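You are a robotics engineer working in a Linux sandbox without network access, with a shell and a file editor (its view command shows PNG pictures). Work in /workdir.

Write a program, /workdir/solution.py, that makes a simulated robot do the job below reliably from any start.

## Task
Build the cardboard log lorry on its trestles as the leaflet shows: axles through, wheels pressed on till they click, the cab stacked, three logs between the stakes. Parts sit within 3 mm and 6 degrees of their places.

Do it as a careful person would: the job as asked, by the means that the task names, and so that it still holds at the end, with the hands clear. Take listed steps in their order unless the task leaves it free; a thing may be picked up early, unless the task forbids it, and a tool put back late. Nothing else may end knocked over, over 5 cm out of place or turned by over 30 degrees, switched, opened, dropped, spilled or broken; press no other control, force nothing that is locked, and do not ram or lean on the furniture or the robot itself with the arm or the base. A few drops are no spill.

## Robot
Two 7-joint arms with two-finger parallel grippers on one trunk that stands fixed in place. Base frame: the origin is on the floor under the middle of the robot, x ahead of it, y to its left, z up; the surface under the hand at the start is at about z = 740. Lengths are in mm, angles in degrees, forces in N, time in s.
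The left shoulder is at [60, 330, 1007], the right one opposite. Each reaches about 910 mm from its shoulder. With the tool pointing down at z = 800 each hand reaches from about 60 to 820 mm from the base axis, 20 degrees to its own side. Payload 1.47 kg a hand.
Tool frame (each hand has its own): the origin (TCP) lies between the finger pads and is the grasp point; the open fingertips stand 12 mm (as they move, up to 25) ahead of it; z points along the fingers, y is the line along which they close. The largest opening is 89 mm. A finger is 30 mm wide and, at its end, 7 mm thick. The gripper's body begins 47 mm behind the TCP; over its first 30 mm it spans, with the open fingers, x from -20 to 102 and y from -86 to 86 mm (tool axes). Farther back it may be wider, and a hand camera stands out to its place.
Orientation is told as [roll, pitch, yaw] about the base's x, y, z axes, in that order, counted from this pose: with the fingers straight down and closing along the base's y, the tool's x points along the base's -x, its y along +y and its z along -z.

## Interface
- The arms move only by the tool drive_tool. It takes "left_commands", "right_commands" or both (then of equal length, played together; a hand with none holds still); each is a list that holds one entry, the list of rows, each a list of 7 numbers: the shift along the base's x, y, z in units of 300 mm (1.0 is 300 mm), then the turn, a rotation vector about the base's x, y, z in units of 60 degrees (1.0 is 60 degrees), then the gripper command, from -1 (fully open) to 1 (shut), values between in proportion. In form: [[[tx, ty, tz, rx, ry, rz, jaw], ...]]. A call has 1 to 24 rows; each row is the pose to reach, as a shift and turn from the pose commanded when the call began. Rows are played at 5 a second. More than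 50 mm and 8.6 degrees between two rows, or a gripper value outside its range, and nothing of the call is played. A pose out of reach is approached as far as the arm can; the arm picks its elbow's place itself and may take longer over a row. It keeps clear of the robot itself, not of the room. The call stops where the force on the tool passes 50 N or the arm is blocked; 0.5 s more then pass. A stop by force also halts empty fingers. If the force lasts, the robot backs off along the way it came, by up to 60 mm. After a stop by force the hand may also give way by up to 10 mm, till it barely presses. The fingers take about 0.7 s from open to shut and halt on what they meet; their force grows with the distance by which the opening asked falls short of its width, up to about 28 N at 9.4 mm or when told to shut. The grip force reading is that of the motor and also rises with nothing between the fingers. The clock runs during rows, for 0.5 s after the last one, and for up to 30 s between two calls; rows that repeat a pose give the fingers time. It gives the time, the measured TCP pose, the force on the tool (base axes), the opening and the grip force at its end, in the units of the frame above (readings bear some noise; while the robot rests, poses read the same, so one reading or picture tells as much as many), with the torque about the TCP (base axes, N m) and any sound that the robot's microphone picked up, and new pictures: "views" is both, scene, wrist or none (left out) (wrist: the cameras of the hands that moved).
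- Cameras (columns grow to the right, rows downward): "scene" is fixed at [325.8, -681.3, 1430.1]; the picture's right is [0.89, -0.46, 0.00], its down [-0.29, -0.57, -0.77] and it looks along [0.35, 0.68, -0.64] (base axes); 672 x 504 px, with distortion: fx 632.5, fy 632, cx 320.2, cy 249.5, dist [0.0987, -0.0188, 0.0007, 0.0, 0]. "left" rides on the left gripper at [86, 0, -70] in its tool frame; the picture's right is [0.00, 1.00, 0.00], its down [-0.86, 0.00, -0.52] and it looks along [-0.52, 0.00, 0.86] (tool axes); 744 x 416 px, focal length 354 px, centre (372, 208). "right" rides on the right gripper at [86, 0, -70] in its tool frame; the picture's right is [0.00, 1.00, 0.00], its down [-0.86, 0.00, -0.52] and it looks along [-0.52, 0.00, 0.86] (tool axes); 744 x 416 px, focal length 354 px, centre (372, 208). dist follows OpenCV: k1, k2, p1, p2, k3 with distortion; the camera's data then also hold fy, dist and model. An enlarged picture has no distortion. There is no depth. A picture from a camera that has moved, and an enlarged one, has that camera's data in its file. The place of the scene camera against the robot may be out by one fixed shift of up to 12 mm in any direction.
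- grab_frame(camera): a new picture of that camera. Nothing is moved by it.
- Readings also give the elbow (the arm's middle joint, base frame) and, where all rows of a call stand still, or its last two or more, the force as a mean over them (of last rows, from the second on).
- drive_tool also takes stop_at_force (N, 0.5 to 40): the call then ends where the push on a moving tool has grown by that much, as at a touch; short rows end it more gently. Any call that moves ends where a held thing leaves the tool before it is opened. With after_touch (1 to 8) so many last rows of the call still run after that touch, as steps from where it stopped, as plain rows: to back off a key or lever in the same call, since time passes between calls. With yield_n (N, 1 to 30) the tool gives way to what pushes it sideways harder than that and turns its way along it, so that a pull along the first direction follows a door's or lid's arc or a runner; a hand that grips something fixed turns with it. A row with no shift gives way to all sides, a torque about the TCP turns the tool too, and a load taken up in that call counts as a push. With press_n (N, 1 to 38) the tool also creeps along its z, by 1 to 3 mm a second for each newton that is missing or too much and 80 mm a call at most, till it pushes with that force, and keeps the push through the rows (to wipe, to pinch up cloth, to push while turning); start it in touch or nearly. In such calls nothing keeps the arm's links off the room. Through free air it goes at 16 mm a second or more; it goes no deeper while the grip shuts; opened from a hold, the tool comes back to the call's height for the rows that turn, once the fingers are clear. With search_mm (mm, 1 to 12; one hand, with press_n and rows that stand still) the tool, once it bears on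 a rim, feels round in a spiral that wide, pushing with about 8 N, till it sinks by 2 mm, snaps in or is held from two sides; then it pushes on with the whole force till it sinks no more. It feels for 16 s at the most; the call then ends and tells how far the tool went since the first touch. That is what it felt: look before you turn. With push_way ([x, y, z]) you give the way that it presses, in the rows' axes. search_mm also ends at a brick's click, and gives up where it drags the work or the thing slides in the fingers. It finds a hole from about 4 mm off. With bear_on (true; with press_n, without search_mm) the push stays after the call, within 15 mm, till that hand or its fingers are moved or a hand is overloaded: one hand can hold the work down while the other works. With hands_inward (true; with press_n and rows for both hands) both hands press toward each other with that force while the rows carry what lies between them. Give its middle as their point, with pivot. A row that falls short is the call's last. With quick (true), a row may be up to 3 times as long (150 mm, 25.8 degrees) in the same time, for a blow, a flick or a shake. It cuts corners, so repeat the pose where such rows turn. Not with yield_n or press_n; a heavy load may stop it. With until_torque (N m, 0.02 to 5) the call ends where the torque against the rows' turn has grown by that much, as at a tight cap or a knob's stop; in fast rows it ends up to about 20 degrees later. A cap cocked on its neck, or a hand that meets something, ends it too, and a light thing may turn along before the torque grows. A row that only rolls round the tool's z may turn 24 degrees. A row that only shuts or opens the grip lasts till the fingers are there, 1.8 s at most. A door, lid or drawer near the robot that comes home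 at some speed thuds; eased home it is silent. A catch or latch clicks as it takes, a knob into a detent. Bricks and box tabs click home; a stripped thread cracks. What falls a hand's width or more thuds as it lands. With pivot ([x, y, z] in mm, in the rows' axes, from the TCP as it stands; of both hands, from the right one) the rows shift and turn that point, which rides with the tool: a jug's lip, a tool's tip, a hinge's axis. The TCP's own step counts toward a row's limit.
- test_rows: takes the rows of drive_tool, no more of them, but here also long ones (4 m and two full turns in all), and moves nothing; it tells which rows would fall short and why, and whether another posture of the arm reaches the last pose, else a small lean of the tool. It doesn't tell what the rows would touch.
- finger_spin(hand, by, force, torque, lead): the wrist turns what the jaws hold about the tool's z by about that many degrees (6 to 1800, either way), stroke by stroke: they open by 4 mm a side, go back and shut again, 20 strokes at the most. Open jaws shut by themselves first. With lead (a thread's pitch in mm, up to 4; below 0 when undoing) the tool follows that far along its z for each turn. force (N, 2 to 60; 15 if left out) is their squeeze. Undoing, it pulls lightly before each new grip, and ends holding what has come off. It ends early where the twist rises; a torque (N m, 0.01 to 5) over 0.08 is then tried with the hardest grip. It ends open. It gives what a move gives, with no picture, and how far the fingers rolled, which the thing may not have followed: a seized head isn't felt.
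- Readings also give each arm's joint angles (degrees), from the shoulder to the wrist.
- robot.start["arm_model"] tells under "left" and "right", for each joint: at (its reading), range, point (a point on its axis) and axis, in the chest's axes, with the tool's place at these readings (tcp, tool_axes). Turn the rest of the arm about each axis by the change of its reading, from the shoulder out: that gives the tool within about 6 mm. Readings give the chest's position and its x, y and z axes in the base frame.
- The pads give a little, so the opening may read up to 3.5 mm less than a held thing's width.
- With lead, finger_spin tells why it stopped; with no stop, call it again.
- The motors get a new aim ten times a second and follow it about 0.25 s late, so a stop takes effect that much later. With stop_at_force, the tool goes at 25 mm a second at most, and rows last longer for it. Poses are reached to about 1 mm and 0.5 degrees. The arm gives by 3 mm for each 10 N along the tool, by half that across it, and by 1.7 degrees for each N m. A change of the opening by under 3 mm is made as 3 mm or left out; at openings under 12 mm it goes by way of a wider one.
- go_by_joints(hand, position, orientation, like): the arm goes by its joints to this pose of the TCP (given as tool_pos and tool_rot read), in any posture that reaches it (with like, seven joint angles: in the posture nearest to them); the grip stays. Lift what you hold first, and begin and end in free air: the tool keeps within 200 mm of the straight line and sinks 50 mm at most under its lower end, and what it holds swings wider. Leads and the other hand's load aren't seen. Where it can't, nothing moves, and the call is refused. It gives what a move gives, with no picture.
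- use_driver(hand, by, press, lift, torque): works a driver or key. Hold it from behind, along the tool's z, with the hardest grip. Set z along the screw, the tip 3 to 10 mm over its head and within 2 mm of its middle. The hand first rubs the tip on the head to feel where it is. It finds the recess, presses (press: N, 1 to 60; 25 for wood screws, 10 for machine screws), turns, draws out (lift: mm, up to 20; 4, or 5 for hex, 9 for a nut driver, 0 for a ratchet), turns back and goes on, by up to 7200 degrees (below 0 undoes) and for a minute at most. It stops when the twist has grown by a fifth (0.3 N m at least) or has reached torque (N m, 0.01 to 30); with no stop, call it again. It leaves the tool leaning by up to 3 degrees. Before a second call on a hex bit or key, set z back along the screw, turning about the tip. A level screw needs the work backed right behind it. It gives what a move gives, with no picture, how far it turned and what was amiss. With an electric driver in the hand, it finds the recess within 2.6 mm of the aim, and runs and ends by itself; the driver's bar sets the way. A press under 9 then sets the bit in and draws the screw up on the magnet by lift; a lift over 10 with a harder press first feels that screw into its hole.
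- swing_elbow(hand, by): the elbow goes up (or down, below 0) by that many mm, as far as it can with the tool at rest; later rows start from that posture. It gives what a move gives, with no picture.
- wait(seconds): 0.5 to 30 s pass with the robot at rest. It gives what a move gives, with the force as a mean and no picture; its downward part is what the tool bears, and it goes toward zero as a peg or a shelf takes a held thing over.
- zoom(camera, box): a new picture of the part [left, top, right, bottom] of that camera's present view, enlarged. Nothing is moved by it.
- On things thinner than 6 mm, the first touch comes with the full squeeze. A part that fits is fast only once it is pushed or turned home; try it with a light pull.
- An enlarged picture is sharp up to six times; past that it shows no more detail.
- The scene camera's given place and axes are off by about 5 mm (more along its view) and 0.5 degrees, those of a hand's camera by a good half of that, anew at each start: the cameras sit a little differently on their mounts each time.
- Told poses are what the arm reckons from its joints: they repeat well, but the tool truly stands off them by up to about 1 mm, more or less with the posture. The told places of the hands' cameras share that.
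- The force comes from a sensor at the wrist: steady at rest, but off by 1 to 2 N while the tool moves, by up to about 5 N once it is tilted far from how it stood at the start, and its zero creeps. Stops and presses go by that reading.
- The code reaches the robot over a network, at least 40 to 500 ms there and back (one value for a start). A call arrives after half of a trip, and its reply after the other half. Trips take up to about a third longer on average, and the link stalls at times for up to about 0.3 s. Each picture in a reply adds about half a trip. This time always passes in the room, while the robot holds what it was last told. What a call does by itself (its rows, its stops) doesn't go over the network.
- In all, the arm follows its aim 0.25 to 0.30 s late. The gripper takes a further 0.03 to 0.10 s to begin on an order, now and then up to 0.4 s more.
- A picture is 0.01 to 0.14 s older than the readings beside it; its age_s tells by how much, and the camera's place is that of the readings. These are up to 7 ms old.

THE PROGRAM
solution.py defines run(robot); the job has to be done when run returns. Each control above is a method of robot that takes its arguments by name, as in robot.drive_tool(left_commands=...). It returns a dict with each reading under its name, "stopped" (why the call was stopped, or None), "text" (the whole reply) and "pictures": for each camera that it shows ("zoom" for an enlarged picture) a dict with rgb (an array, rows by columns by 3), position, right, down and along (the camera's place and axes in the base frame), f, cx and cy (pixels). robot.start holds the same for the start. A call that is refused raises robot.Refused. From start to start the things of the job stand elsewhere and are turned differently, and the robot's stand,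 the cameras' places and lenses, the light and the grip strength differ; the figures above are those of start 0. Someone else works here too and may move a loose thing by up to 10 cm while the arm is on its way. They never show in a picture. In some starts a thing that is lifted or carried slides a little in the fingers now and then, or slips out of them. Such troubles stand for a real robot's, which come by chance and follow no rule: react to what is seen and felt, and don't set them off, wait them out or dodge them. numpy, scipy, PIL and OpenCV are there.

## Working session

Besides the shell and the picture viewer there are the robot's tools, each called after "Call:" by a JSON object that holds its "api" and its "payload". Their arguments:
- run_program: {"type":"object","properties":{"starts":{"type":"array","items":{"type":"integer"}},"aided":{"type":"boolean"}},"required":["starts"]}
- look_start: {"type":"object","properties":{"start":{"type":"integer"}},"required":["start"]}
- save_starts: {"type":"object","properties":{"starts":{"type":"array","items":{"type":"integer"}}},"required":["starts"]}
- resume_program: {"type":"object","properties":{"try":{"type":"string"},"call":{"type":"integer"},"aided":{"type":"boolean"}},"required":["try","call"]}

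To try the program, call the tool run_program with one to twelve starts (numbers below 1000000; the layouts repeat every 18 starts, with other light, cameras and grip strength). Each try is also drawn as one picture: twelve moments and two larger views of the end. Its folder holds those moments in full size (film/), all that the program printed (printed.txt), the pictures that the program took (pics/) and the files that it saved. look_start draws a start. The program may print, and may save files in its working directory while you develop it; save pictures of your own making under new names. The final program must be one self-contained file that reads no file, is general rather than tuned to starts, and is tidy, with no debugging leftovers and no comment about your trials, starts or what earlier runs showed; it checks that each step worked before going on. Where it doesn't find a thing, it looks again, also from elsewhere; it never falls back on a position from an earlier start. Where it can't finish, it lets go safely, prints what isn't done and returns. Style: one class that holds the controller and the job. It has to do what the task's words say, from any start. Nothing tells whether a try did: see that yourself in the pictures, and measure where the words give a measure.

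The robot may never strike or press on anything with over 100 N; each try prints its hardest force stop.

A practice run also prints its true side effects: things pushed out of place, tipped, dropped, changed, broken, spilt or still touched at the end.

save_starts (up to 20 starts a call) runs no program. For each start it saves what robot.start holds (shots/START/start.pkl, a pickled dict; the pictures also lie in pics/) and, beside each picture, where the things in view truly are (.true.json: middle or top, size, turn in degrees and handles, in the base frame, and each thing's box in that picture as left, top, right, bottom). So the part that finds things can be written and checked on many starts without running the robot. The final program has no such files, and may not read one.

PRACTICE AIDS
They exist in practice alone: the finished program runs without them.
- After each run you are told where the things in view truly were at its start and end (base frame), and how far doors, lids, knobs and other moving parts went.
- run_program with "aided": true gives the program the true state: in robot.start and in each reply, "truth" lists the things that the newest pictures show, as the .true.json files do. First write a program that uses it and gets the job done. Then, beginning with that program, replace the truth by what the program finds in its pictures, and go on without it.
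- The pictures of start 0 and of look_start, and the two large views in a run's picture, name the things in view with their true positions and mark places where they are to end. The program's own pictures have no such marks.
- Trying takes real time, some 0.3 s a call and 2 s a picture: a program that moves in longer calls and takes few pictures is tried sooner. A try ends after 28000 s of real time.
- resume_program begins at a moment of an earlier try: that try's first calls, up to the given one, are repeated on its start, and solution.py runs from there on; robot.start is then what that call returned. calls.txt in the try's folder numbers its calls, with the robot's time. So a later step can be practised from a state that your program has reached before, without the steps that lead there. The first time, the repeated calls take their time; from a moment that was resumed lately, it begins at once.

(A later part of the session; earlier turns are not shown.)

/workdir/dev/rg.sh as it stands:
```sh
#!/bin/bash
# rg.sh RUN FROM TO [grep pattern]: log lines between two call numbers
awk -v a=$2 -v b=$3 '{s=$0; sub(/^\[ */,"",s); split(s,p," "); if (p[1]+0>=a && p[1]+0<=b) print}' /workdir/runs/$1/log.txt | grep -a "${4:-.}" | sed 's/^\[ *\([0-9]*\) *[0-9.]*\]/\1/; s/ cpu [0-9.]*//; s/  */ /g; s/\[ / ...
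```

View /workdir/runs/022_start32/film.png

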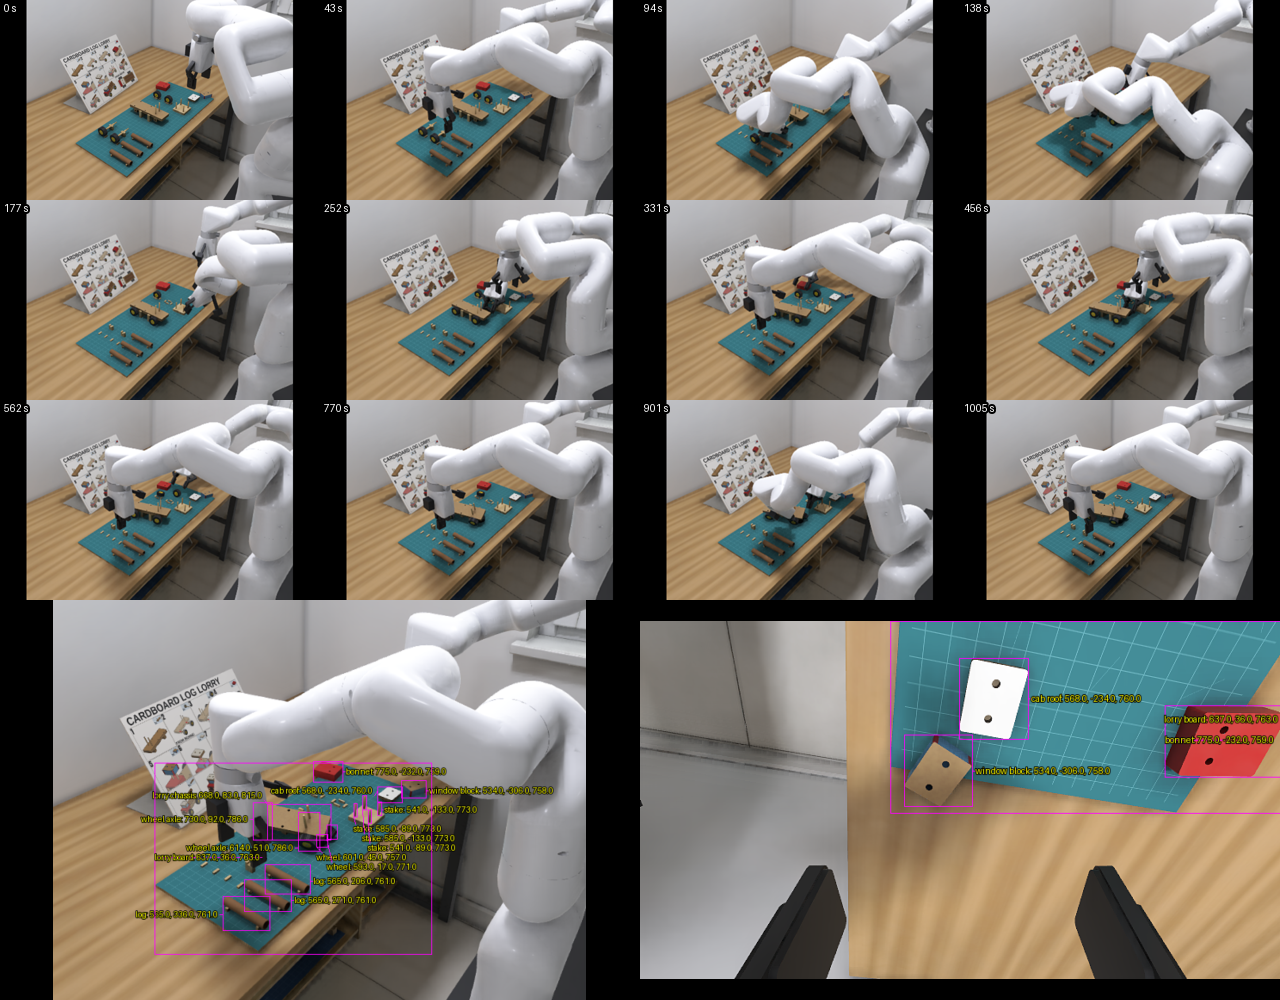

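```bash
cd /workdir/dev && W=175 ./rg.sh 022_start32 76 163 | sed 's/ j -*[0-9]* -*[0-9]* -*[0-9]* -*[0-9]*//' | grep -v "vantage left" | cut -c1-140
```

```text
77 fit#9 chassis at [24.67 0.09 -0.17] d [-0.42 0.21 -0.17] r [0.14 -0.01 -1.54] q 0.96 n 361
79 fit#10 axle at [87.32 39.44 23.03] d [0.16 0.59 -0.1] r [-1. 0.01 -0.23] q 0.64 n 60
79 offset axle [0.15 0.59 -0.1] 0.62 mm 1.0 deg
79 = check True
79 ==== INSTALL front wheel
79 pick wheel[20. -158.7 21.6] plan(right 8.0 w44 room 4.4 pick y-90 l45 put y-91 l45)
80 >R24 [5.29 -146.52 94.03] y-141 l39 err [-0.15 0.64 -0.47] F [1.1 -0.3 -0.1] w 68.0 g 0.1 
81 >R7 [20.27 -176.7 76.77] y-90 l45 err [0.23 0.41 -0.38] F [1.4 -0.2 -0.3] w 68.0 g 0.0 
83 fit#11 wheel at [19.63 -158.66 21.88] d [-0.37 0.06 0.3] r [-0.03 -0. -0.03] q 0.86 n 43
84 >R1 [19.56 -177.47 59.38] y-90 l45 err [0.14 -0.02 -0.45] F [1.1 0.1 -0.2] w 52.9 g 0.0 
85 >R5 [19.61 -176.53 35.68] y-90 l45 err [0.09 0.48 -0.22] F [1.5 -0.2 -0.3] w 52.9 g 0.1 4.0 
86 >R1 [19.61 -176.53 35.68] y-90 l45 err [0.09 0.48 -0.22] F [1.4 -0.3 -0.4] w 43.1 g 24.9 
87 >R5 [19.75 -176.86 53.78] y-90 l45 err [0.23 0.16 -0.12] F [1.2 -0.3 -0.2] w 43.1 g 25.4 8.0 
87 = pick True
87 insert right front wheel
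88 >R6 [-38.63 -85.75 76.14] y-90 l46 err [-0.21 -0.01 -0.53] F [1.1 0. -0.8] w 43.1 g 24.8 
89 >R8 [-38.22 -85.29 36.24] y-91 l46 err [0.2 0.44 -0.43] F [0.9 -0.1 -0.2] w 43.1 g 25.1 4.0 
89 = vantage [-215.9 -19.6 149.7]
89 park right
90 >R13 [-89.62 -309.89 199.63] y-80 l0 err [0.38 0.11 -0.37] F [0.1 0.1 -0.7] w 43.1 g 24.6 
91 >L19 [-215.43 -18.86 149.22] y-15 l24 err [0.42 0.7 -0.45] F [0.4 -0. 0.2] w 88.8 g 0.1 
92 >R12 [-38.63 -85.35 77.04] y-91 l46 err [-0.21 0.39 0.37] F [0.9 -0.1 0.2] w 43.1 g 25.1 
93 >R8 [-38.62 -85.79 36.84] y-91 l46 err [-0.2 -0.06 0.17] F [1.2 -0.1 -0.7] w 43.1 g 25.2 4.0 
93 measure right
97 fit#12 held wheel at [-38.54 -69.26 21.57] d [-1.16 -0.04 0.01] r [0.04 -3.75 0.02] q 0.58 n 49 0.8s
97 fit#13 chassis at [24.75 -0.11 -0.09] d [0.08 -0.2 -0.09] r [0.03 -0.03 0.01] q 0.91 n 353
97 = measure list2
99 fit#14 axle at [-36.81 40.91 23.72] d [-0.04 0.95 0.63] r [-0.34 0. -0.03] q 1.00 n 50
99 brace left [-36.8 40.9 23.7] 0.50
100 >L15 [-36.15 89.53 69.31] y89 l35 err [0.04 0.2 -0.57] F [0.2 0.3 0.1] w 0.0 g 18.7 
101 >L8 [-36.04 85.73 34.41] y89 l35 err [0.21 0.4 -0.5] F [0.5 -0.4 0.5] w 0.0 g 18.5 4.0 
102 >L4 [-36.06 75.43 34.41] y89 l35 err [0.52 0. -1.04] F [0.7 0.3 -0.2] w 0.0 g 19.3 4.0 
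102 = brace True
102 slide_in right [-35.8 -62.2 37.6] [-0.01 -1. -0.] 10.80
103 >R2 [-35.72 -82.17 38.07] y-96 l49 err [-0.21 -0.33 0.31] F [1. -0.4 -0.4] w 43.1 g 24.7 4.0 
104 >R1 [-36.22 -78.27 37.67] y-95 l49 err [-0.46 0.39 0.46] F [1.4 -0.3 -0.4] w 43.1 g 24.6 4.0 
105 >R1 [-36.62 -75.67 37.67] y-95 l49 err [-1.02 0.35 0.53] F [1.2 -0.4 -0.4] w 43.1 g 24.8 4.0 
106 >R7 [-35.21 -71.27 36.67] y-96 l49 err [0.06 -3.14 -0.45] F [0.89 -5.2 -0.41] w 43.1 g 24.7 8.0 
107 >R3 [-35.92 -76.27 37.37] y-95 l49 err [-0.53 0.86 0.27] F [1.1 -0.3 -0.5] w 43.1 g 24.4 
108 >R7 [-36.21 -67.97 36.08] y-95 l49 err [-0.94 0.16 -0.24] F [1.3 -0.5 -0.2] w 43.1 g 24.7 8.0 
109 >R2 [-35.11 -64.17 35.68] y-96 l49 err [0.09 -1.84 -0.66] F [1. -2.9 -0.6] w 43.1 g 25.1 8.0 
109 = slide_in False
110 >R5 [-37.82 -78.97 37.07] y-95 l50 err [-2.33 6.8 0.8] F [2.1 7.4 -1.1] w 43.1 g 25.3 
110 push_axle left front axle
110 brace left [-36.8 40.9 23.7] 2
111 >L1 [-36.16 77.23 34.81] y89 l35 err [0.11 0.4 -0.78] F [0.9 -0.1 0.3] w 0.0 g 19.1 4.0 
111 = brace True
112 >L1 [-36.16 74.73 35.01] y89 l35 err [0.29 0.13 -0.31] F [0.4 -0.2 -0.1] w 0.0 g 18.9 8.0 
113 >L3 [-36.53 95.23 54.91] y89 l35 err [-0.32 0.63 -0.42] F [0.1 -0. -0.1] w 0.0 g 19.1 
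113 = vantage [-215.8 -19.4 149.8]
114 >L15 [-215.5 -18.89 149.38] y-15 l24 err [0.27 0.55 -0.42] F [0.3 -0.3 0.4] w 88.8 g 0.0 
114 measure right
115 locate left True [1.83 1.2 0.99] [-0.01 0.18 -0.07]
116 locate right True [2.2 -0.95 0.71] [0.02 -0.04 -0.09]
118 fit#15 held wheel at [-36. -68.47 22.64] d [-0.38 0. 0.66] r [-0.04 -0.77 0.05] q 0.53 n 45 0.9s
118 fit#16 chassis at [25.05 -1.59 0.07] d [0.3 -1.48 0.07] r [0.05 -0.05 0.38] q 0.28 n 113
118 = vantage [-150.6 -36.9 213.9]
119 >L4 [-150.72 -36.96 213.3] y-15 l0 err [-0.15 -0.06 -0.56] F [-0.2 -0.1 0.1] w 88.8 g 0.1 
119 measure right
123 fit#17 held wheel at [-36. -68.98 22.16] d [-0.86 0.01 0.96] r [-0.01 -0.35 -0.] q 0.51 n 43 0.8s
123 fit#18 chassis at [24.85 -1.23 0.] d [0.11 -1.11 0.] r [0.01 -0.01 -0.13] q 0.21 n 84
123 fit#19 axle at [-36.76 40.26 23.2] d [0. 0. 0.] r [-0. 0. 0.] q 0.00 n 0
123 brace left [-36.8 40.3 23.2] 0.50
123 park right
124 >R13 [-90.6 -309.94 200.33] y-80 l0 err [-0.6 0.06 0.33] F [0.2 -0.1 -0.5] w 43.1 g 24.5 
125 >L15 [-35.94 88.57 69.65] y90 l35 err [0.21 -0.05 0.02] F [0.4 -0.5 0.2] w 0.0 g 17.1 
126 >L8 [-36.57 84.93 34.55] y90 l35 err [-0.36 0.31 -0.08] F [0.3 0.2 0.2] w 0.0 g 17.4 4.0 
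127 >L4 [-35.7 75.13 34.56] y89 l35 err [0.26 0.32 -0.15] F [0.2 -0.3 0.] w 0.0 g 17.2 4.0 
127 = brace True
128 >R12 [-35.42 -85.32 76.54] y-95 l50 err [0.53 0.4 0.07] F [1.2 -0.4 0.3] w 43.1 g 24.7 
129 >R8 [-35.49 -85.87 36.14] y-95 l50 err [0.46 -0.15 -0.33] F [1. -0.3 -0.5] w 43.1 g 24.3 4.0 
129 slide_in right [-35.7 -62.9 36.5] [-0.01 -1. -0.] 10.80
130 >R1 [-36.58 -82.66 36.04] y-95 l50 err [-0.21 -0.1 -0.76] F [1. -0.3 -0.6] w 43.1 g 25.2 4.0 
131 >R1 [-35.47 -79.17 36.55] y-95 l50 err [0.19 0.45 -0.7] F [0.9 -0.7 -0.2] w 43.1 g 24.8 4.0 
132 >R1 [-35.97 -76.87 36.55] y-95 l50 err [-0.14 0.03 -0.67] F [1.4 -0.4 -0.8] w 43.1 g 24.9 4.0 
133 >R7 [-35.76 -72.37 36.45] y-95 l50 err [-0.08 -3.52 -0.76] F [-1.91 -6.1 1.3] w 43.1 g 25.2 8.0 
134 >R3 [-35.77 -78.37 36.75] y-95 l50 err [0.02 -0.52 -0.45] F [1.3 -0.1 -0.6] w 43.1 g 24.7 
135 >R7 [-35.85 -68.97 36.46] y-95 l50 err [-0.17 -0.12 0.04] F [0.8 -0.8 -0.6] w 43.1 g 24.8 8.0 
136 >R2 [-36.14 -67.77 35.96] y-95 l50 err [-0.54 -4.72 -0.47] F [0.6 -1. -0.3] w 43.1 g 25.5 8.0 FSTOP
136 = slide_in False
137 >R4 [-36.37 -80.07 36.85] y-95 l50 err [-0. 5.65 0.93] F [4.22 7.79 -1.9] w 43.1 g 24.8 
137 push_axle left front axle
137 brace left [-36.8 40.3 23.2] 2
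138 >L1 [-36.1 76.63 34.56] y90 l35 err [0.41 0.21 -0.27] F [0.6 -0. -0.1] w 0.0 g 16.6 4.0 
138 = brace True
139 >L1 [-36.41 74.63 34.77] y90 l35 err [0.33 -0.18 -0.13] F [0.3 -0.3 -0.2] w 0.0 g 17.4 8.0 
140 >L3 [-36.43 94.85 54.74] y89 l35 err [0.06 0.04 -0.16] F [0.6 -0. -0.2] w 0.0 g 17.0 
140 = vantage [-150.6 -36.9 213.9]
141 >L20 [-150.43 -37.16 213.94] y-15 l0 err [0.14 -0.26 0.08] F [0.2 -0.4 0.1] w 88.8 g 0.0 
141 measure right
142 locate left True [0.26 1.54 0.2] [-0.02 0.04 -0.1]
145 fit#20 held wheel at [-37.65 -67.85 21.93] d [-0.4 0.01 0.5] r [-0.01 -0.21 -0.03] q 0.52 n 44 0.7s
145 fit#21 chassis at [24.55 -1.71 -0.08] d [-0.2 -1.6 -0.08] r [0.01 -0. 0.83] q 0.29 n 118
145 fit#22 axle at [-36.76 40.26 23.2] d [0. 0. 0.] r [0. 0. 0.] q 0.00 n 0
145 brace left [-36.8 40.3 23.2] 0.50
145 park right
146 >R13 [-89.78 -310.45 200.58] y-80 l0 err [0.22 -0.45 0.58] F [-0. 0.3 -0.7] w 43.1 g 24.6 
147 >L15 [-35.97 88.58 70.05] y89 l35 err [0.18 -0.04 0.42] F [0. 0. 0.3] w 0.0 g 19.7 
148 >L8 [-35.63 84.92 34.86] y89 l35 err [0.57 0.3 0.23] F [0.1 -0.2 -0.1] w 0.0 g 19.0 4.0 
149 >L4 [-36.79 74.42 34.98] y89 l35 err [0.11 -0.4 0.57] F [0.1 -0.4 -0.1] w 0.0 g 19.1 4.0 
149 = brace True
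150 >R12 [-35.41 -84.77 76.31] y-95 l50 err [0.54 0.95 -0.16] F [1.1 -0.2 -0.2] w 43.1 g 24.5 
151 >R8 [-35.39 -84.75 44.61] y-95 l50 err [0.56 0.97 8.14] F [1.3 0.1 -0.1] w 43.1 g 24.6 4.0 FSTOP
152 >R4 [-35.69 -85.58 89.11] y-95 l50 err [-0.3 -0.83 -0.5] F [1.1 -0.2 -0.7] w 43.1 g 25.1 
152 = insert False
152 give_up right front wheel
152 put_back right
152 lay_down right [20. -158.7 21.6]
153 >R3 [19.56 -176.79 84.71] y-90 l49 err [-0.51 -0.07 -0.35] F [1.5 -0.61 -0.4] w 43.1 g 25.2 
154 >R7 [20.57 -177.37 51.01] y-90 l50 err [0.51 -0.65 -0.05] F [1.1 -0.4 -0.5] w 43.1 g 25.2 4.0 
155 >R4 [19.35 -176.66 41.41] y-90 l50 err [-0.2 -0.59 6.] F [1.4 -0.81 0.2] w 43.1 g 25.1 4.0 FSTOP
156 >R3 [19.33 -176.58 71.71] y-90 l50 err [-0.03 0.08 0.3] F [1. -0.4 -0.6] w 43.1 g 24.6 
156 = lay_down False
156 lay_down right [20. -240. 21.9]
156 park left
157 >L13 [-89.86 310.77 200.16] y80 l0 err [0.14 0.77 0.16] F [-0.2 -0.6 0.1] w 0.0 g 18.8 
158 >R24 [18.4 -216.08 83.89] y112 l36 err [0.54 -0.52 0.63] F [-0.4 0.1 -0.6] w 43.1 g 25.0 
159 >R4 [18.18 -222.68 86.18] y86 l50 err [0.56 -0.64 0.95] F [-0.1 0.5 -1.3] w 43.1 g 25.3 
160 >R7 [17.9 -222.26 51.19] y85 l50 err [0.28 -0.21 -0.05] F [-0.5 0.2 -1.2] w 43.1 g 25.1 4.0 
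161 >R4 [17.77 -221.85 35.59] y85 l50 err [0.43 -0.01 0.] F [-0.4 0.3 -1.1] w 43.1 g 24.6 4.0 
161 let_go right loose
162 >R1 [17.87 -221.85 35.89] y85 l50 err [0.53 -0.01 0.3] F [-0.4 0.4 -1.] w 46.5 g 0.2 
163 >R5 [17.37 -221.98 80.19] y85 l50 err [0.03 -0.14 -0.4] F [-0.8 0.3 -1.1] w 46.5 g 0.0 
163 = lay_down True
163 = give_up False
163 search wheel [-35.69 -85.58 89.11]
163 look_round right [-35.69 -85.58]
163 park left
```

```bash
cd /workdir/runs && python -c "
import cv2,numpy as np
ims=[cv2.imread(f) for f in ('022_start32/f012_wheel.jpg','022_start32/f017_wheel.jpg','022_start32/f016_chassis.jpg')]
cv2.imwrite('/workdir/dev/m.jpg',np.vstack(ims))" && grep -a "held wheel\|held axle" 022_*/log.txt | sed 's/\/log.txt.*fit#/ /' | cut -c1-140
```

```text
022_start19 3 held axle at [-36.61 128.69  23.09] d [-0.06 -0.04  0.77] r [ 0.12 -0.51 -0.05] q 0.80 n 219 1.5s
022_start19 8 held axle at [ 85.46 129.38  22.29] d [ 0.34 -0.18  1.24] r [ 0.24 -0.4  -0.03] q 0.82 n 225 1.2s
022_start19 13 held wheel at [-36.92 -69.36  24.52] d [ 1.49 -0.07 -0.37] r [ 0.09  0.92 -0.03] q 0.74 n 101 0.9s
022_start19 16 held wheel at [-39.81 -67.36  22.75] d [-0.09 -0.16 -0.25] r [ 0.19 -0.43  0.02] q 0.72 n 98 0.9s
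022_start19 20 held wheel at [ 86.46 -66.13  25.28] d [ 1.4  -0.08 -0.86] r [0.07 1.01 0.07] q 0.75 n 102 1.0s
022_start26 3 held axle at [-36.29 128.54  22.87] d [-0.38  0.03  1.26] r [ 0.14 -0.39 -0.3 ] q 0.84 n 225 1.5s
022_start26 8 held axle at [ 86.21 129.67  23.32] d [ 0.38 -0.01  1.18] r [-0.04 -0.53  0.12] q 0.77 n 211 1.4s
022_start26 13 held wheel at [-37.67 -68.57  24.06] d [ 1.69  0.16 -0.32] r [-0.16 -0.58 -0.1 ] q 0.64 n 87 0.8s
022_start26 17 held wheel at [ 85.78 -66.88  23.43] d [0.86 0.09 0.7 ] r [-0.05  1.58 -0.01] q 0.59 n 82 0.8s
022_start27 3 held axle at [-36.45 128.51  22.82] d [ 0.74 -0.07  0.65] r [ 0.25 -0.3  -0.35] q 0.74 n 201 1.3s
022_start27 8 held axle at [ 85.82 129.59  22.46] d [ 0.69 -0.1   1.58] r [ 0.22 -1.15 -0.14] q 0.81 n 222 1.4s
022_start27 13 held wheel at [-37.92 -68.19  22.7 ] d [0.66 0.12 0.41] r [-0.08 -0.48 -0.15] q 0.68 n 94 0.8s
022_start27 17 held wheel at [ 86.41 -68.83  22.86] d [0.02 0.06 0.02] r [-0.06 -1.07 -0.  ] q 0.63 n 54 0.8s
022_start30 3 held axle at [-36.99 129.39  23.6 ] d [0.18 0.04 0.1 ] r [ 0.09 -0.54 -0.33] q 0.80 n 197 1.5s
022_start30 8 held axle at [ 84.39 129.04  22.48] d [0.68 0.1  0.65] r [-0.39 -0.7   0.47] q 0.83 n 204 1.2s
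022_start30 13 held wheel at [-38.37 -69.66  22.  ] d [-0.23  0.28  0.1 ] r [-0.29 -0.64  0.09] q 0.73 n 96 0.9s
022_start30 17 held wheel at [ 86.95 -69.68  24.23] d [1.12 0.3  0.89] r [-0.42  0.66  0.09] q 0.57 n 78 0.9s
022_start32 2 held axle at [-35.29 127.82  21.99] d [-1.86  0.13  3.77] r [-0.14 -0.27 -0.14] q 0.79 n 194 1.3s
022_start32 7 held axle at [ 85.73 130.67  22.35] d [ 0.7  -0.06  1.2 ] r [ 0.03 -0.39  0.07] q 0.87 n 218 0.1s
022_start32 12 held wheel at [-38.54 -69.26  21.57] d [-1.16 -0.04  0.01] r [ 0.04 -3.75  0.02] q 0.58 n 49 0.8s
022_start32 15 held wheel at [-36.   -68.47  22.64] d [-0.38  0.    0.66] r [-0.04 -0.77  0.05] q 0.53 n 45 0.9s
022_start32 17 held wheel at [-36.   -68.98  22.16] d [-0.86  0.01  0.96] r [-0.01 -0.35 -0.  ] q 0.51 n 43 0.8s
022_start32 20 held wheel at [-37.65 -67.85  21.93] d [-0.4   0.01  0.5 ] r [-0.01 -0.21 -0.03] q 0.52 n 44 0.7s
022_start32 24 held wheel at [-37.81 -68.45  21.54] d [-1.17  0.2   1.14] r [-0.3  -2.84  0.1 ] q 0.54 n 46 0.8s
022_start32 26 held wheel at [-37.82 -69.62  23.44] d [0.48 0.21 0.11] r [-0.33 -1.28  0.16] q 0.60 n 52 0.8s
022_start32 29 held wheel at [-37.37 -67.6   23.5 ] d [ 0.05 -0.    0.1 ] r [-0.02  0.19  0.03] q 0.62 n 53 0.9s
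022_start32 32 held wheel at [-41.26 -66.75  23.6 ] d [ 0.48 -0.    0.3 ] r [ 0.04  1.6  -0.05] q 0.55 n 48 0.8s
022_start32 36 held wheel at [-38.24 -68.64  24.85] d [ 1.18 -0.06 -2.08] r [ 0.05 -0.42 -0.03] q 0.66 n 57 0.7s
022_start32 39 held wheel at [-38.08 -67.36  23.04] d [-0.22 -0.02  0.71] r [ 0.04  1.12 -0.03] q 0.56 n 49 0.8s
022_start32 47 held wheel at [-38.04 -69.4   14.2 ] d [-7.5   0.11  5.26] r [-0.13 -6.93 -0.03] q 0.54 n 46 0.8s
022_start32 49 held wheel at [-37.97 -69.11  22.76] d [-1.1   0.06 -0.39] r [-0.06 -6.5  -0.02] q 0.57 n 46 0.8s
022_start35 3 held axle at [-37.89 129.29  22.95] d [0.48 0.04 0.  ] r [ 0.11 -0.22 -0.28] q 0.78 n 208 1.5s
022_start35 8 held axle at [ 84.91 129.73  23.01] d [0.32 0.01 0.61] r [ 0.01 -0.51 -0.09] q 0.78 n 197 1.5s
022_start35 10 held axle at [ 85.51 130.9   23.04] d [-0.07  0.03  0.09] r [-0.03  0.07 -0.1 ] q 0.82 n 205 1.5s
022_start35 12 held axle at [ 86.15 128.46  23.98] d [ 0.03  0.   -0.02] r [ 0.01 -0.02 -0.05] q 0.79 n 201 1.4s
022_start35 17 held wheel at [-38.22 -68.2   23.51] d [ 0.72 -0.12 -0.39] r [ 0.21  0.7  -0.14] q 0.80 n 109 1.0s
022_start35 21 held wheel at [ 85.71 -69.32  23.41] d [ 0.67 -0.15 -0.17] r [0.18 0.16 0.  ] q 0.64 n 55 0.9s
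```

View /workdir/dev/m.jpg

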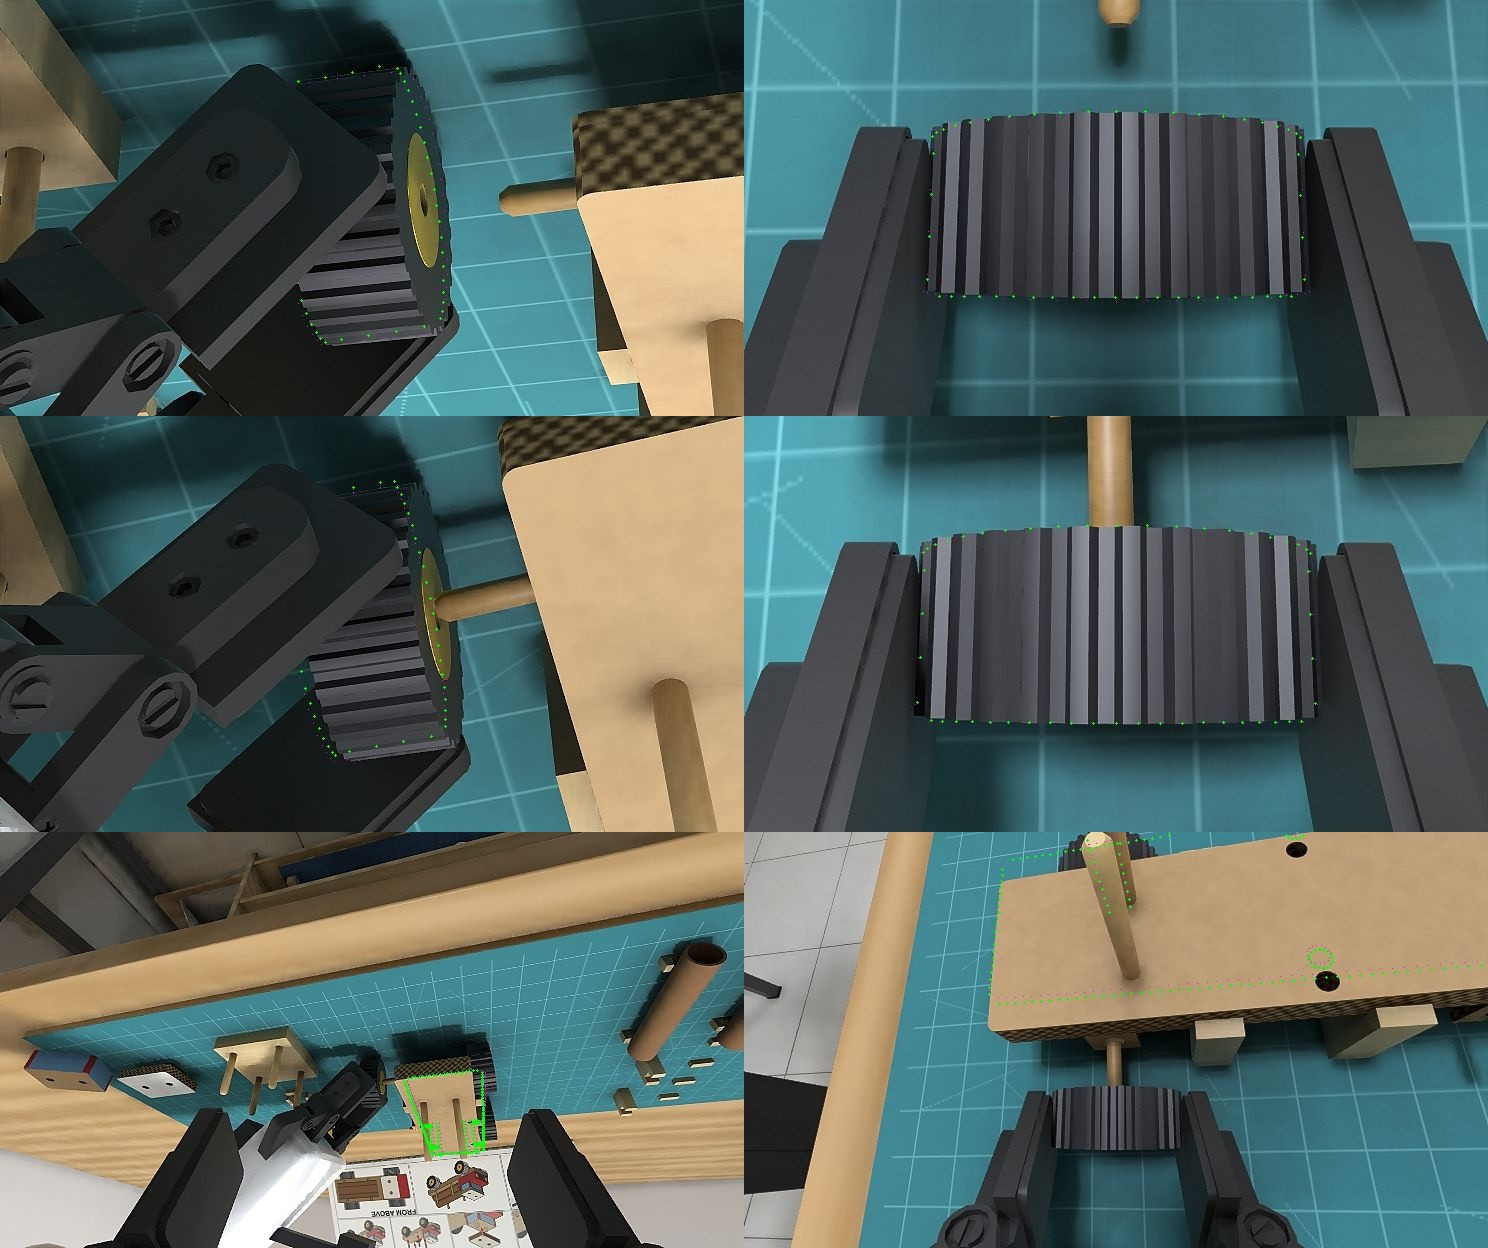

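```bash
cd /workdir/dev && f() { W=175 ./rg.sh $1 $2 $3 | sed 's/ j -*[0-9]* -*[0-9]* -*[0-9]* -*[0-9]*//; s/ w [0-9.]* g [0-9.]*//' | grep -v "vantage [lr]" | cut -c1-125; }; f 022_start35 72 104; echo; f 022_start19 104 125
```

```text
74 fit#8 held axle at [84.91 129.73 23.01] d [0.32 0.01 0.61] r [0.01 -0.51 -0.09] q 0.78 n 197 1.5s
74 fit#9 chassis at [24.99 -0.17 0.15] d [-0.09 -0.37 0.15] r [0.12 -0.04 -0.06] q 0.94 n 259
74 = measure list2
74 slide_in left [86.1 68.9 37.3] [-0.01 1. 0.] 67.40
75 >L1 [84.46 145.37 38.45] y91 l45 err [-0.48 0.24 0.48] F [-0. 0.4 -0.9] 4.0 
76 >L1 [85.37 141.77 36.95] y91 l45 err [-0.11 -0.3 -0.05] F [-0.5 0.5 -0.9] 4.0 
77 >L1 [85.28 139.57 37.25] y91 l45 err [-0.06 0.23 -0.] F [-0.1 0.7 -0.9] 4.0 
78 >L7 [85.21 131.87 36.95] y91 l45 err [-0.17 0.62 -0.36] F [-0.1 0.7 -0.8] 8.0 
79 >L16 [85.96 115.47 37.65] y91 l45 err [-0.32 46.61 0.46] F [-0.6 0.7 -0.3] 8.0 FSTOP
79 = slide_in False
80 >L7 [85.25 149.67 37.85] y91 l45 err [-0.24 1.69 0.13] F [-0.4 0.6 -1.] 
80 = vantage [-43.3 -44. 149.1]
81 >R1 [-43.53 -43.75 149.14] y45 l24 err [-0.27 0.27 -0.01] F [0.1 0. 0.] 
81 measure left
84 fit#10 held axle at [85.51 130.9 23.04] d [-0.07 0.03 0.09] r [-0.03 0.07 -0.1] q 0.82 n 205 1.5s
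84 fit#11 chassis at [25.01 -0.31 0.19] d [0.02 -0.14 0.19] r [0.13 -0.03 -1.24] q 0.95 n 263
84 = measure list2
84 slide_in left [87.4 67.4 37.5] [-0.01 1. 0.] 67.40
85 >L2 [86.61 144.46 36.68] y89 l46 err [-0.01 2.03 -1.13] F [-0.1 0.7 -1.] 4.0 
86 >L1 [85.43 140.46 38.09] y89 l46 err [-0.91 1.66 -0.69] F [-0.5 0.6 -0.7] 4.0 
87 >L1 [86.94 137.36 38.28] y89 l46 err [0.11 1.38 -0.26] F [-0.4 0.7 -1.] 4.0 
88 >L7 [86.26 129.66 37.99] y89 l46 err [-0.49 1.52 -0.32] F [0.1 0.5 -0.9] 8.0 
89 >L16 [87.81 117.47 38.19] y89 l45 err [0.16 51.72 0.] F [-0.11 3. -0.6] 8.0 FSTOP
89 = slide_in False
90 >L7 [86.6 147.16 37.68] y89 l45 err [-0.76 -1.18 -0.57] F [-0.2 0.3 -0.9] 
90 = vantage [-43.3 -45.5 149.2]
91 >R1 [-43.34 -45.98 149.12] y45 l24 err [0. -0.49 -0.04] F [0. 0.3 -0.2] 
91 measure left
94 fit#12 held axle at [86.15 128.46 23.98] d [0.03 0. -0.02] r [0.01 -0.02 -0.05] q 0.79 n 201 1.4s
94 fit#13 chassis at [24.37 0.01 0.17] d [-0.64 0.32 0.17] r [0.11 -0.04 0.83] q 0.94 n 259
94 = measure list2
94 slide_in left [85.9 68.7 37.4] [-0.01 1. 0.] 67.40
95 >L1 [84.4 146.5 38.49] y90 l46 err [-1.06 0.15 0.04] F [-0.3 0.6 -0.9] 4.0 
96 >L1 [84.71 141.1 37.79] y90 l46 err [-1.19 -0.83 0.26] F [-0.2 0.7 -0.9] 4.0 
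97 >L1 [84.71 138.8 37.49] y90 l46 err [-1.3 -0.61 0.08] F [-0.2 0.5 -1.] 4.0 
98 >L7 [85.53 130.7 37.39] y90 l46 err [-0.66 -0.81 -0.02] F [-0.2 0.8 -1.] 8.0 
99 >L16 [85.83 68.6 37.24] y90 l46 err [-1.26 -0.51 -0.06] F [-0.3 0.8 -1.] 8.0 
99 = slide_in True
99 let_go left fitted
100 >L1 [85.83 68.7 37.44] y90 l46 err [-1.26 -0.41 0.14] F [-0.5 0.7 -0.7] 
101 >L3 [85.61 94.81 50.72] y90 l46 err [-1.1 -0.3 -0.63] F [-0.1 0.7 -0.8] 
101 = insert True
101 push_axle left rear axle
101 brace left [86. 49.9 23.5] 2
102 >L4 [84.64 97.72 70.92] y90 l35 err [-1.01 -0.57 0.88] F [-0.2 0.6 -0.7] 
103 >L8 [84.38 93.59 34.02] y90 l35 err [-1.3 -0.7 -1.01] F [-0.3 0.5 -0.3] 4.0 
104 >L3 [85.5 85.9 35.53] y90 l35 err [-1.53 -1.09 -0.49] F [-0.4 0.8 -0.4] 4.0 
104 = brace True

105 fit#13 held wheel at [-36.92 -69.36 24.52] d [1.49 -0.07 -0.37] r [0.09 0.92 -0.03] q 0.74 n 101 0.9s
105 fit#14 chassis at [24.61 -0.46 -0.12] d [0. -0.15 -0.12] r [0.01 -0.02 -0.05] q 0.95 n 313
105 = measure list2
107 fit#15 axle at [-37.27 39.75 23.03] d [0.01 1.08 -0.04] r [0.02 0. 0.] q 0.84 n 36
107 brace left [-37.3 39.8 23.] 0.50
108 >L17 [-36.1 88.27 69.56] y89 l35 err [1.04 0.16 0.08] F [-0. -0.3 0.2] 
109 >L8 [-36.57 84.81 34.47] y89 l35 err [0.58 0.7 -0.02] F [-0. 0. 0.1] 4.0 
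110 >L4 [-37.63 74.02 34.89] y89 l35 err [0.14 0.1 0.39] F [-0. -0.4 -0.1] 4.0 
110 = brace True
110 slide_in right [-37.5 -63.7 35.3] [-0. -1. -0.] 10.80
111 >R1 [-37.79 -84.08 35.34] y-90 l44 err [0.6 -0.59 1.01] F [-0.2 0. 0.1] 4.0 
112 >R1 [-37.98 -80.38 35.45] y-90 l44 err [0.19 -0.45 1.15] F [0. 0.1 0.] 4.0 
113 >R1 [-36.87 -77.38 35.26] y-90 l44 err [1.08 -0.38 1.03] F [-0.5 -0.8 2.] 4.0 
114 >R7 [-36.76 -71.78 35.27] y-90 l44 err [1.4 -2.73 1.02] F [-0.51 -5.9 0.89] 8.0 
115 >R3 [-37.38 -77.88 35.16] y-90 l44 err [0.81 0.17 0.91] F [0. 0.4 0.] 
116 >R7 [-36.56 -72.99 35.27] y-91 l44 err [1.6 -3.93 1.82] F [-0.41 -5.91 3.19] 8.0 
117 >R3 [-37.67 -76.38 34.96] y-90 l44 err [0.51 1.67 1.51] F [-0.29 2.49 3.01] 
118 >R8 [-36.76 -72.19 36.07] y-91 l44 err [1.4 -3.13 0.62] F [-0.31 -4.2 0.09] 8.0 
119 >R3 [-37.37 -77.79 36.26] y-90 l44 err [0.81 0.27 0.81] F [0. 0.1 -0.1] 
120 >R8 [-35.16 -72.19 35.27] y-91 l44 err [1.8 -3.13 1.02] F [-0.81 -5.6 0.79] 8.0 
121 >R3 [-36.38 -78.09 35.26] y-90 l44 err [0.6 -0.03 1.01] F [0.1 0.2 0.] 
122 >R8 [-37.76 -71.98 35.27] y-91 l44 err [1.6 -2.93 1.02] F [-0.41 -5.1 0.49] 8.0 
123 >R3 [-38.28 -77.68 35.26] y-90 l44 err [1.11 0.37 1.01] F [-0.2 0.2 0.] 
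124 >R8 [-34.86 -72.99 35.17] y-91 l44 err [1.81 -3.93 1.72] F [-0.61 -5.61 3.29] 8.0 
125 >R3 [-36.47 -77.28 34.96] y-90 l45 err [0.22 0.77 1.51] F [0.31 1.99 2.8] 
```

```bash
cd /workdir/dev && f() { W=175 ./rg.sh $1 $2 $3 | sed 's/ j -*[0-9]* -*[0-9]* -*[0-9]* -*[0-9]*//; s/ w [0-9.]* g [0-9.]*//' | grep -v "vantage [lr]" | cut -c1-125; }; f 022_start19 126 164 | grep -v ">R3\|>L"; cd ../runs; python -c "
import cv2,numpy as np
ims=[cv2.imread(f) for f in ('022_start19/f013_wheel.jpg','022_start19/f015_axle.jpg','022_start19/f016_wheel.jpg')]
cv2.imwrite('/workdir/dev/m.jpg',np.vstack(ims))" && echo ok
```

```text
126 >R9 [-38.56 -72.08 36.18] y-91 l44 err [1.09 -3.03 0.44] F [-0.61 -4.9 -0.01] 8.0 
128 >R9 [-35.26 -72.19 35.77] y-91 l44 err [1.42 -3.13 0.03] F [-0.41 -4.5 0.09] 8.0 
130 >R9 [-38.46 -73.08 35.07] y-91 l44 err [1.18 -4.03 1.62] F [-0.31 -5.81 3.49] 8.0 
132 >R8 [-37.27 -73.78 35.07] y-90 l44 err [0.9 -4.73 1.62] F [-0.2 -0.1 0.7] 8.0 FSTOP
133 >R2 [-37.87 -76.38 34.86] y-90 l45 err [0.31 1.67 1.41] F [0.01 3.09 4.11] 
134 >R9 [-38.06 -71.68 35.18] y-90 l44 err [0.1 -2.63 -1.18] F [-0.41 -4. 0.79] 8.0 
136 >R9 [-36.38 -77.78 34.86] y-90 l44 err [-0.31 -8.73 0.61] F [-1.5 -0.5 3.2] 8.0 FSTOP
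137 >R1 [-36.38 -77.59 35.06] y-90 l44 err [-0.29 0.47 0.81] F [-2.99 -1.01 5.8] 
138 >R9 [-38.56 -72.48 35.37] y-91 l44 err [1.7 -3.43 1.12] F [-0.81 -5.81 5.29] 8.0 
139 = slide_in False
140 >R2 [-39.79 -84.48 34.75] y-90 l45 err [0.51 2.44 0.5] F [-0.29 3.09 4.11] 
140 push_axle left front axle
140 brace left [-37.3 39.8 23.] 2
141 = brace True
143 = vantage [-170.6 7. 185.3]
144 measure right
148 fit#16 held wheel at [-39.81 -67.36 22.75] d [-0.09 -0.16 -0.25] r [0.19 -0.43 0.02] q 0.72 n 98 0.9s
148 fit#17 chassis at [24.49 -0.04 -0.13] d [-0.12 0.42 -0.13] r [-0. -0.01 0.42] q 0.96 n 312
148 = measure list2
150 fit#18 axle at [-37.71 38.54 24.04] d [-0.01 -0.74 0.98] r [-0.5 -0. 0.03] q 0.89 n 40
150 brace left [-37.7 38.5 24.] 0.50
153 = brace True
153 slide_in right [-37.1 -64.7 37.] [-0. -1. -0.] 10.80
154 >R1 [-38.24 -85.15 35.3] y-90 l44 err [-0.28 -0.15 -0.99] F [-0.4 -0.4 1.3] 4.0 
155 >R1 [-36.42 -81.36 36.2] y-90 l44 err [0.44 -0.04 -1.77] F [-0.1 0.1 0.] 4.0 
156 >R1 [-37.11 -77.76 37.31] y-90 l44 err [0.11 0.62 -1.06] F [0. 0.1 0.] 4.0 
157 >R7 [-37.58 -69.86 36.82] y-90 l44 err [-0.38 0.76 -1.44] F [0. 0. 0.] 8.0 
158 >R2 [-37.47 -64.56 36.83] y-90 l44 err [-0.27 0.26 -1.43] F [-0.1 0.1 0.1] 8.0 
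158 = slide_in True
158 let_go right fitted
159 >R1 [-37.47 -64.66 36.83] y-90 l44 err [-0.27 0.16 -1.43] F [0. 0.2 0.2] 
160 >R4 [-37.43 -90.78 50.79] y-90 l44 err [-0.18 0.04 -1.47] F [-0.1 0. 0.] 
160 = insert True
160 press_wheel right front wheel
160 brace left [-37.7 38.5 24.] 0.30
161 = brace True
161 brace right [-37.3 -46.7 24.7] 1
162 >R4 [-37.21 -94.41 70.48] y-90 l34 err [-0.13 0.5 -1.11] F [0. 0. 0.] 
163 >R8 [-36.76 -91.06 35.28] y-90 l34 err [0.34 -0.14 -1.27] F [-0.1 -0.3 0.2] 4.0 
164 >R4 [-37.32 -81.86 36.3] y-90 l34 err [0.17 -0.08 -1.45] F [0.1 -0.1 -0.1] 4.0 
164 = brace True
ok
```

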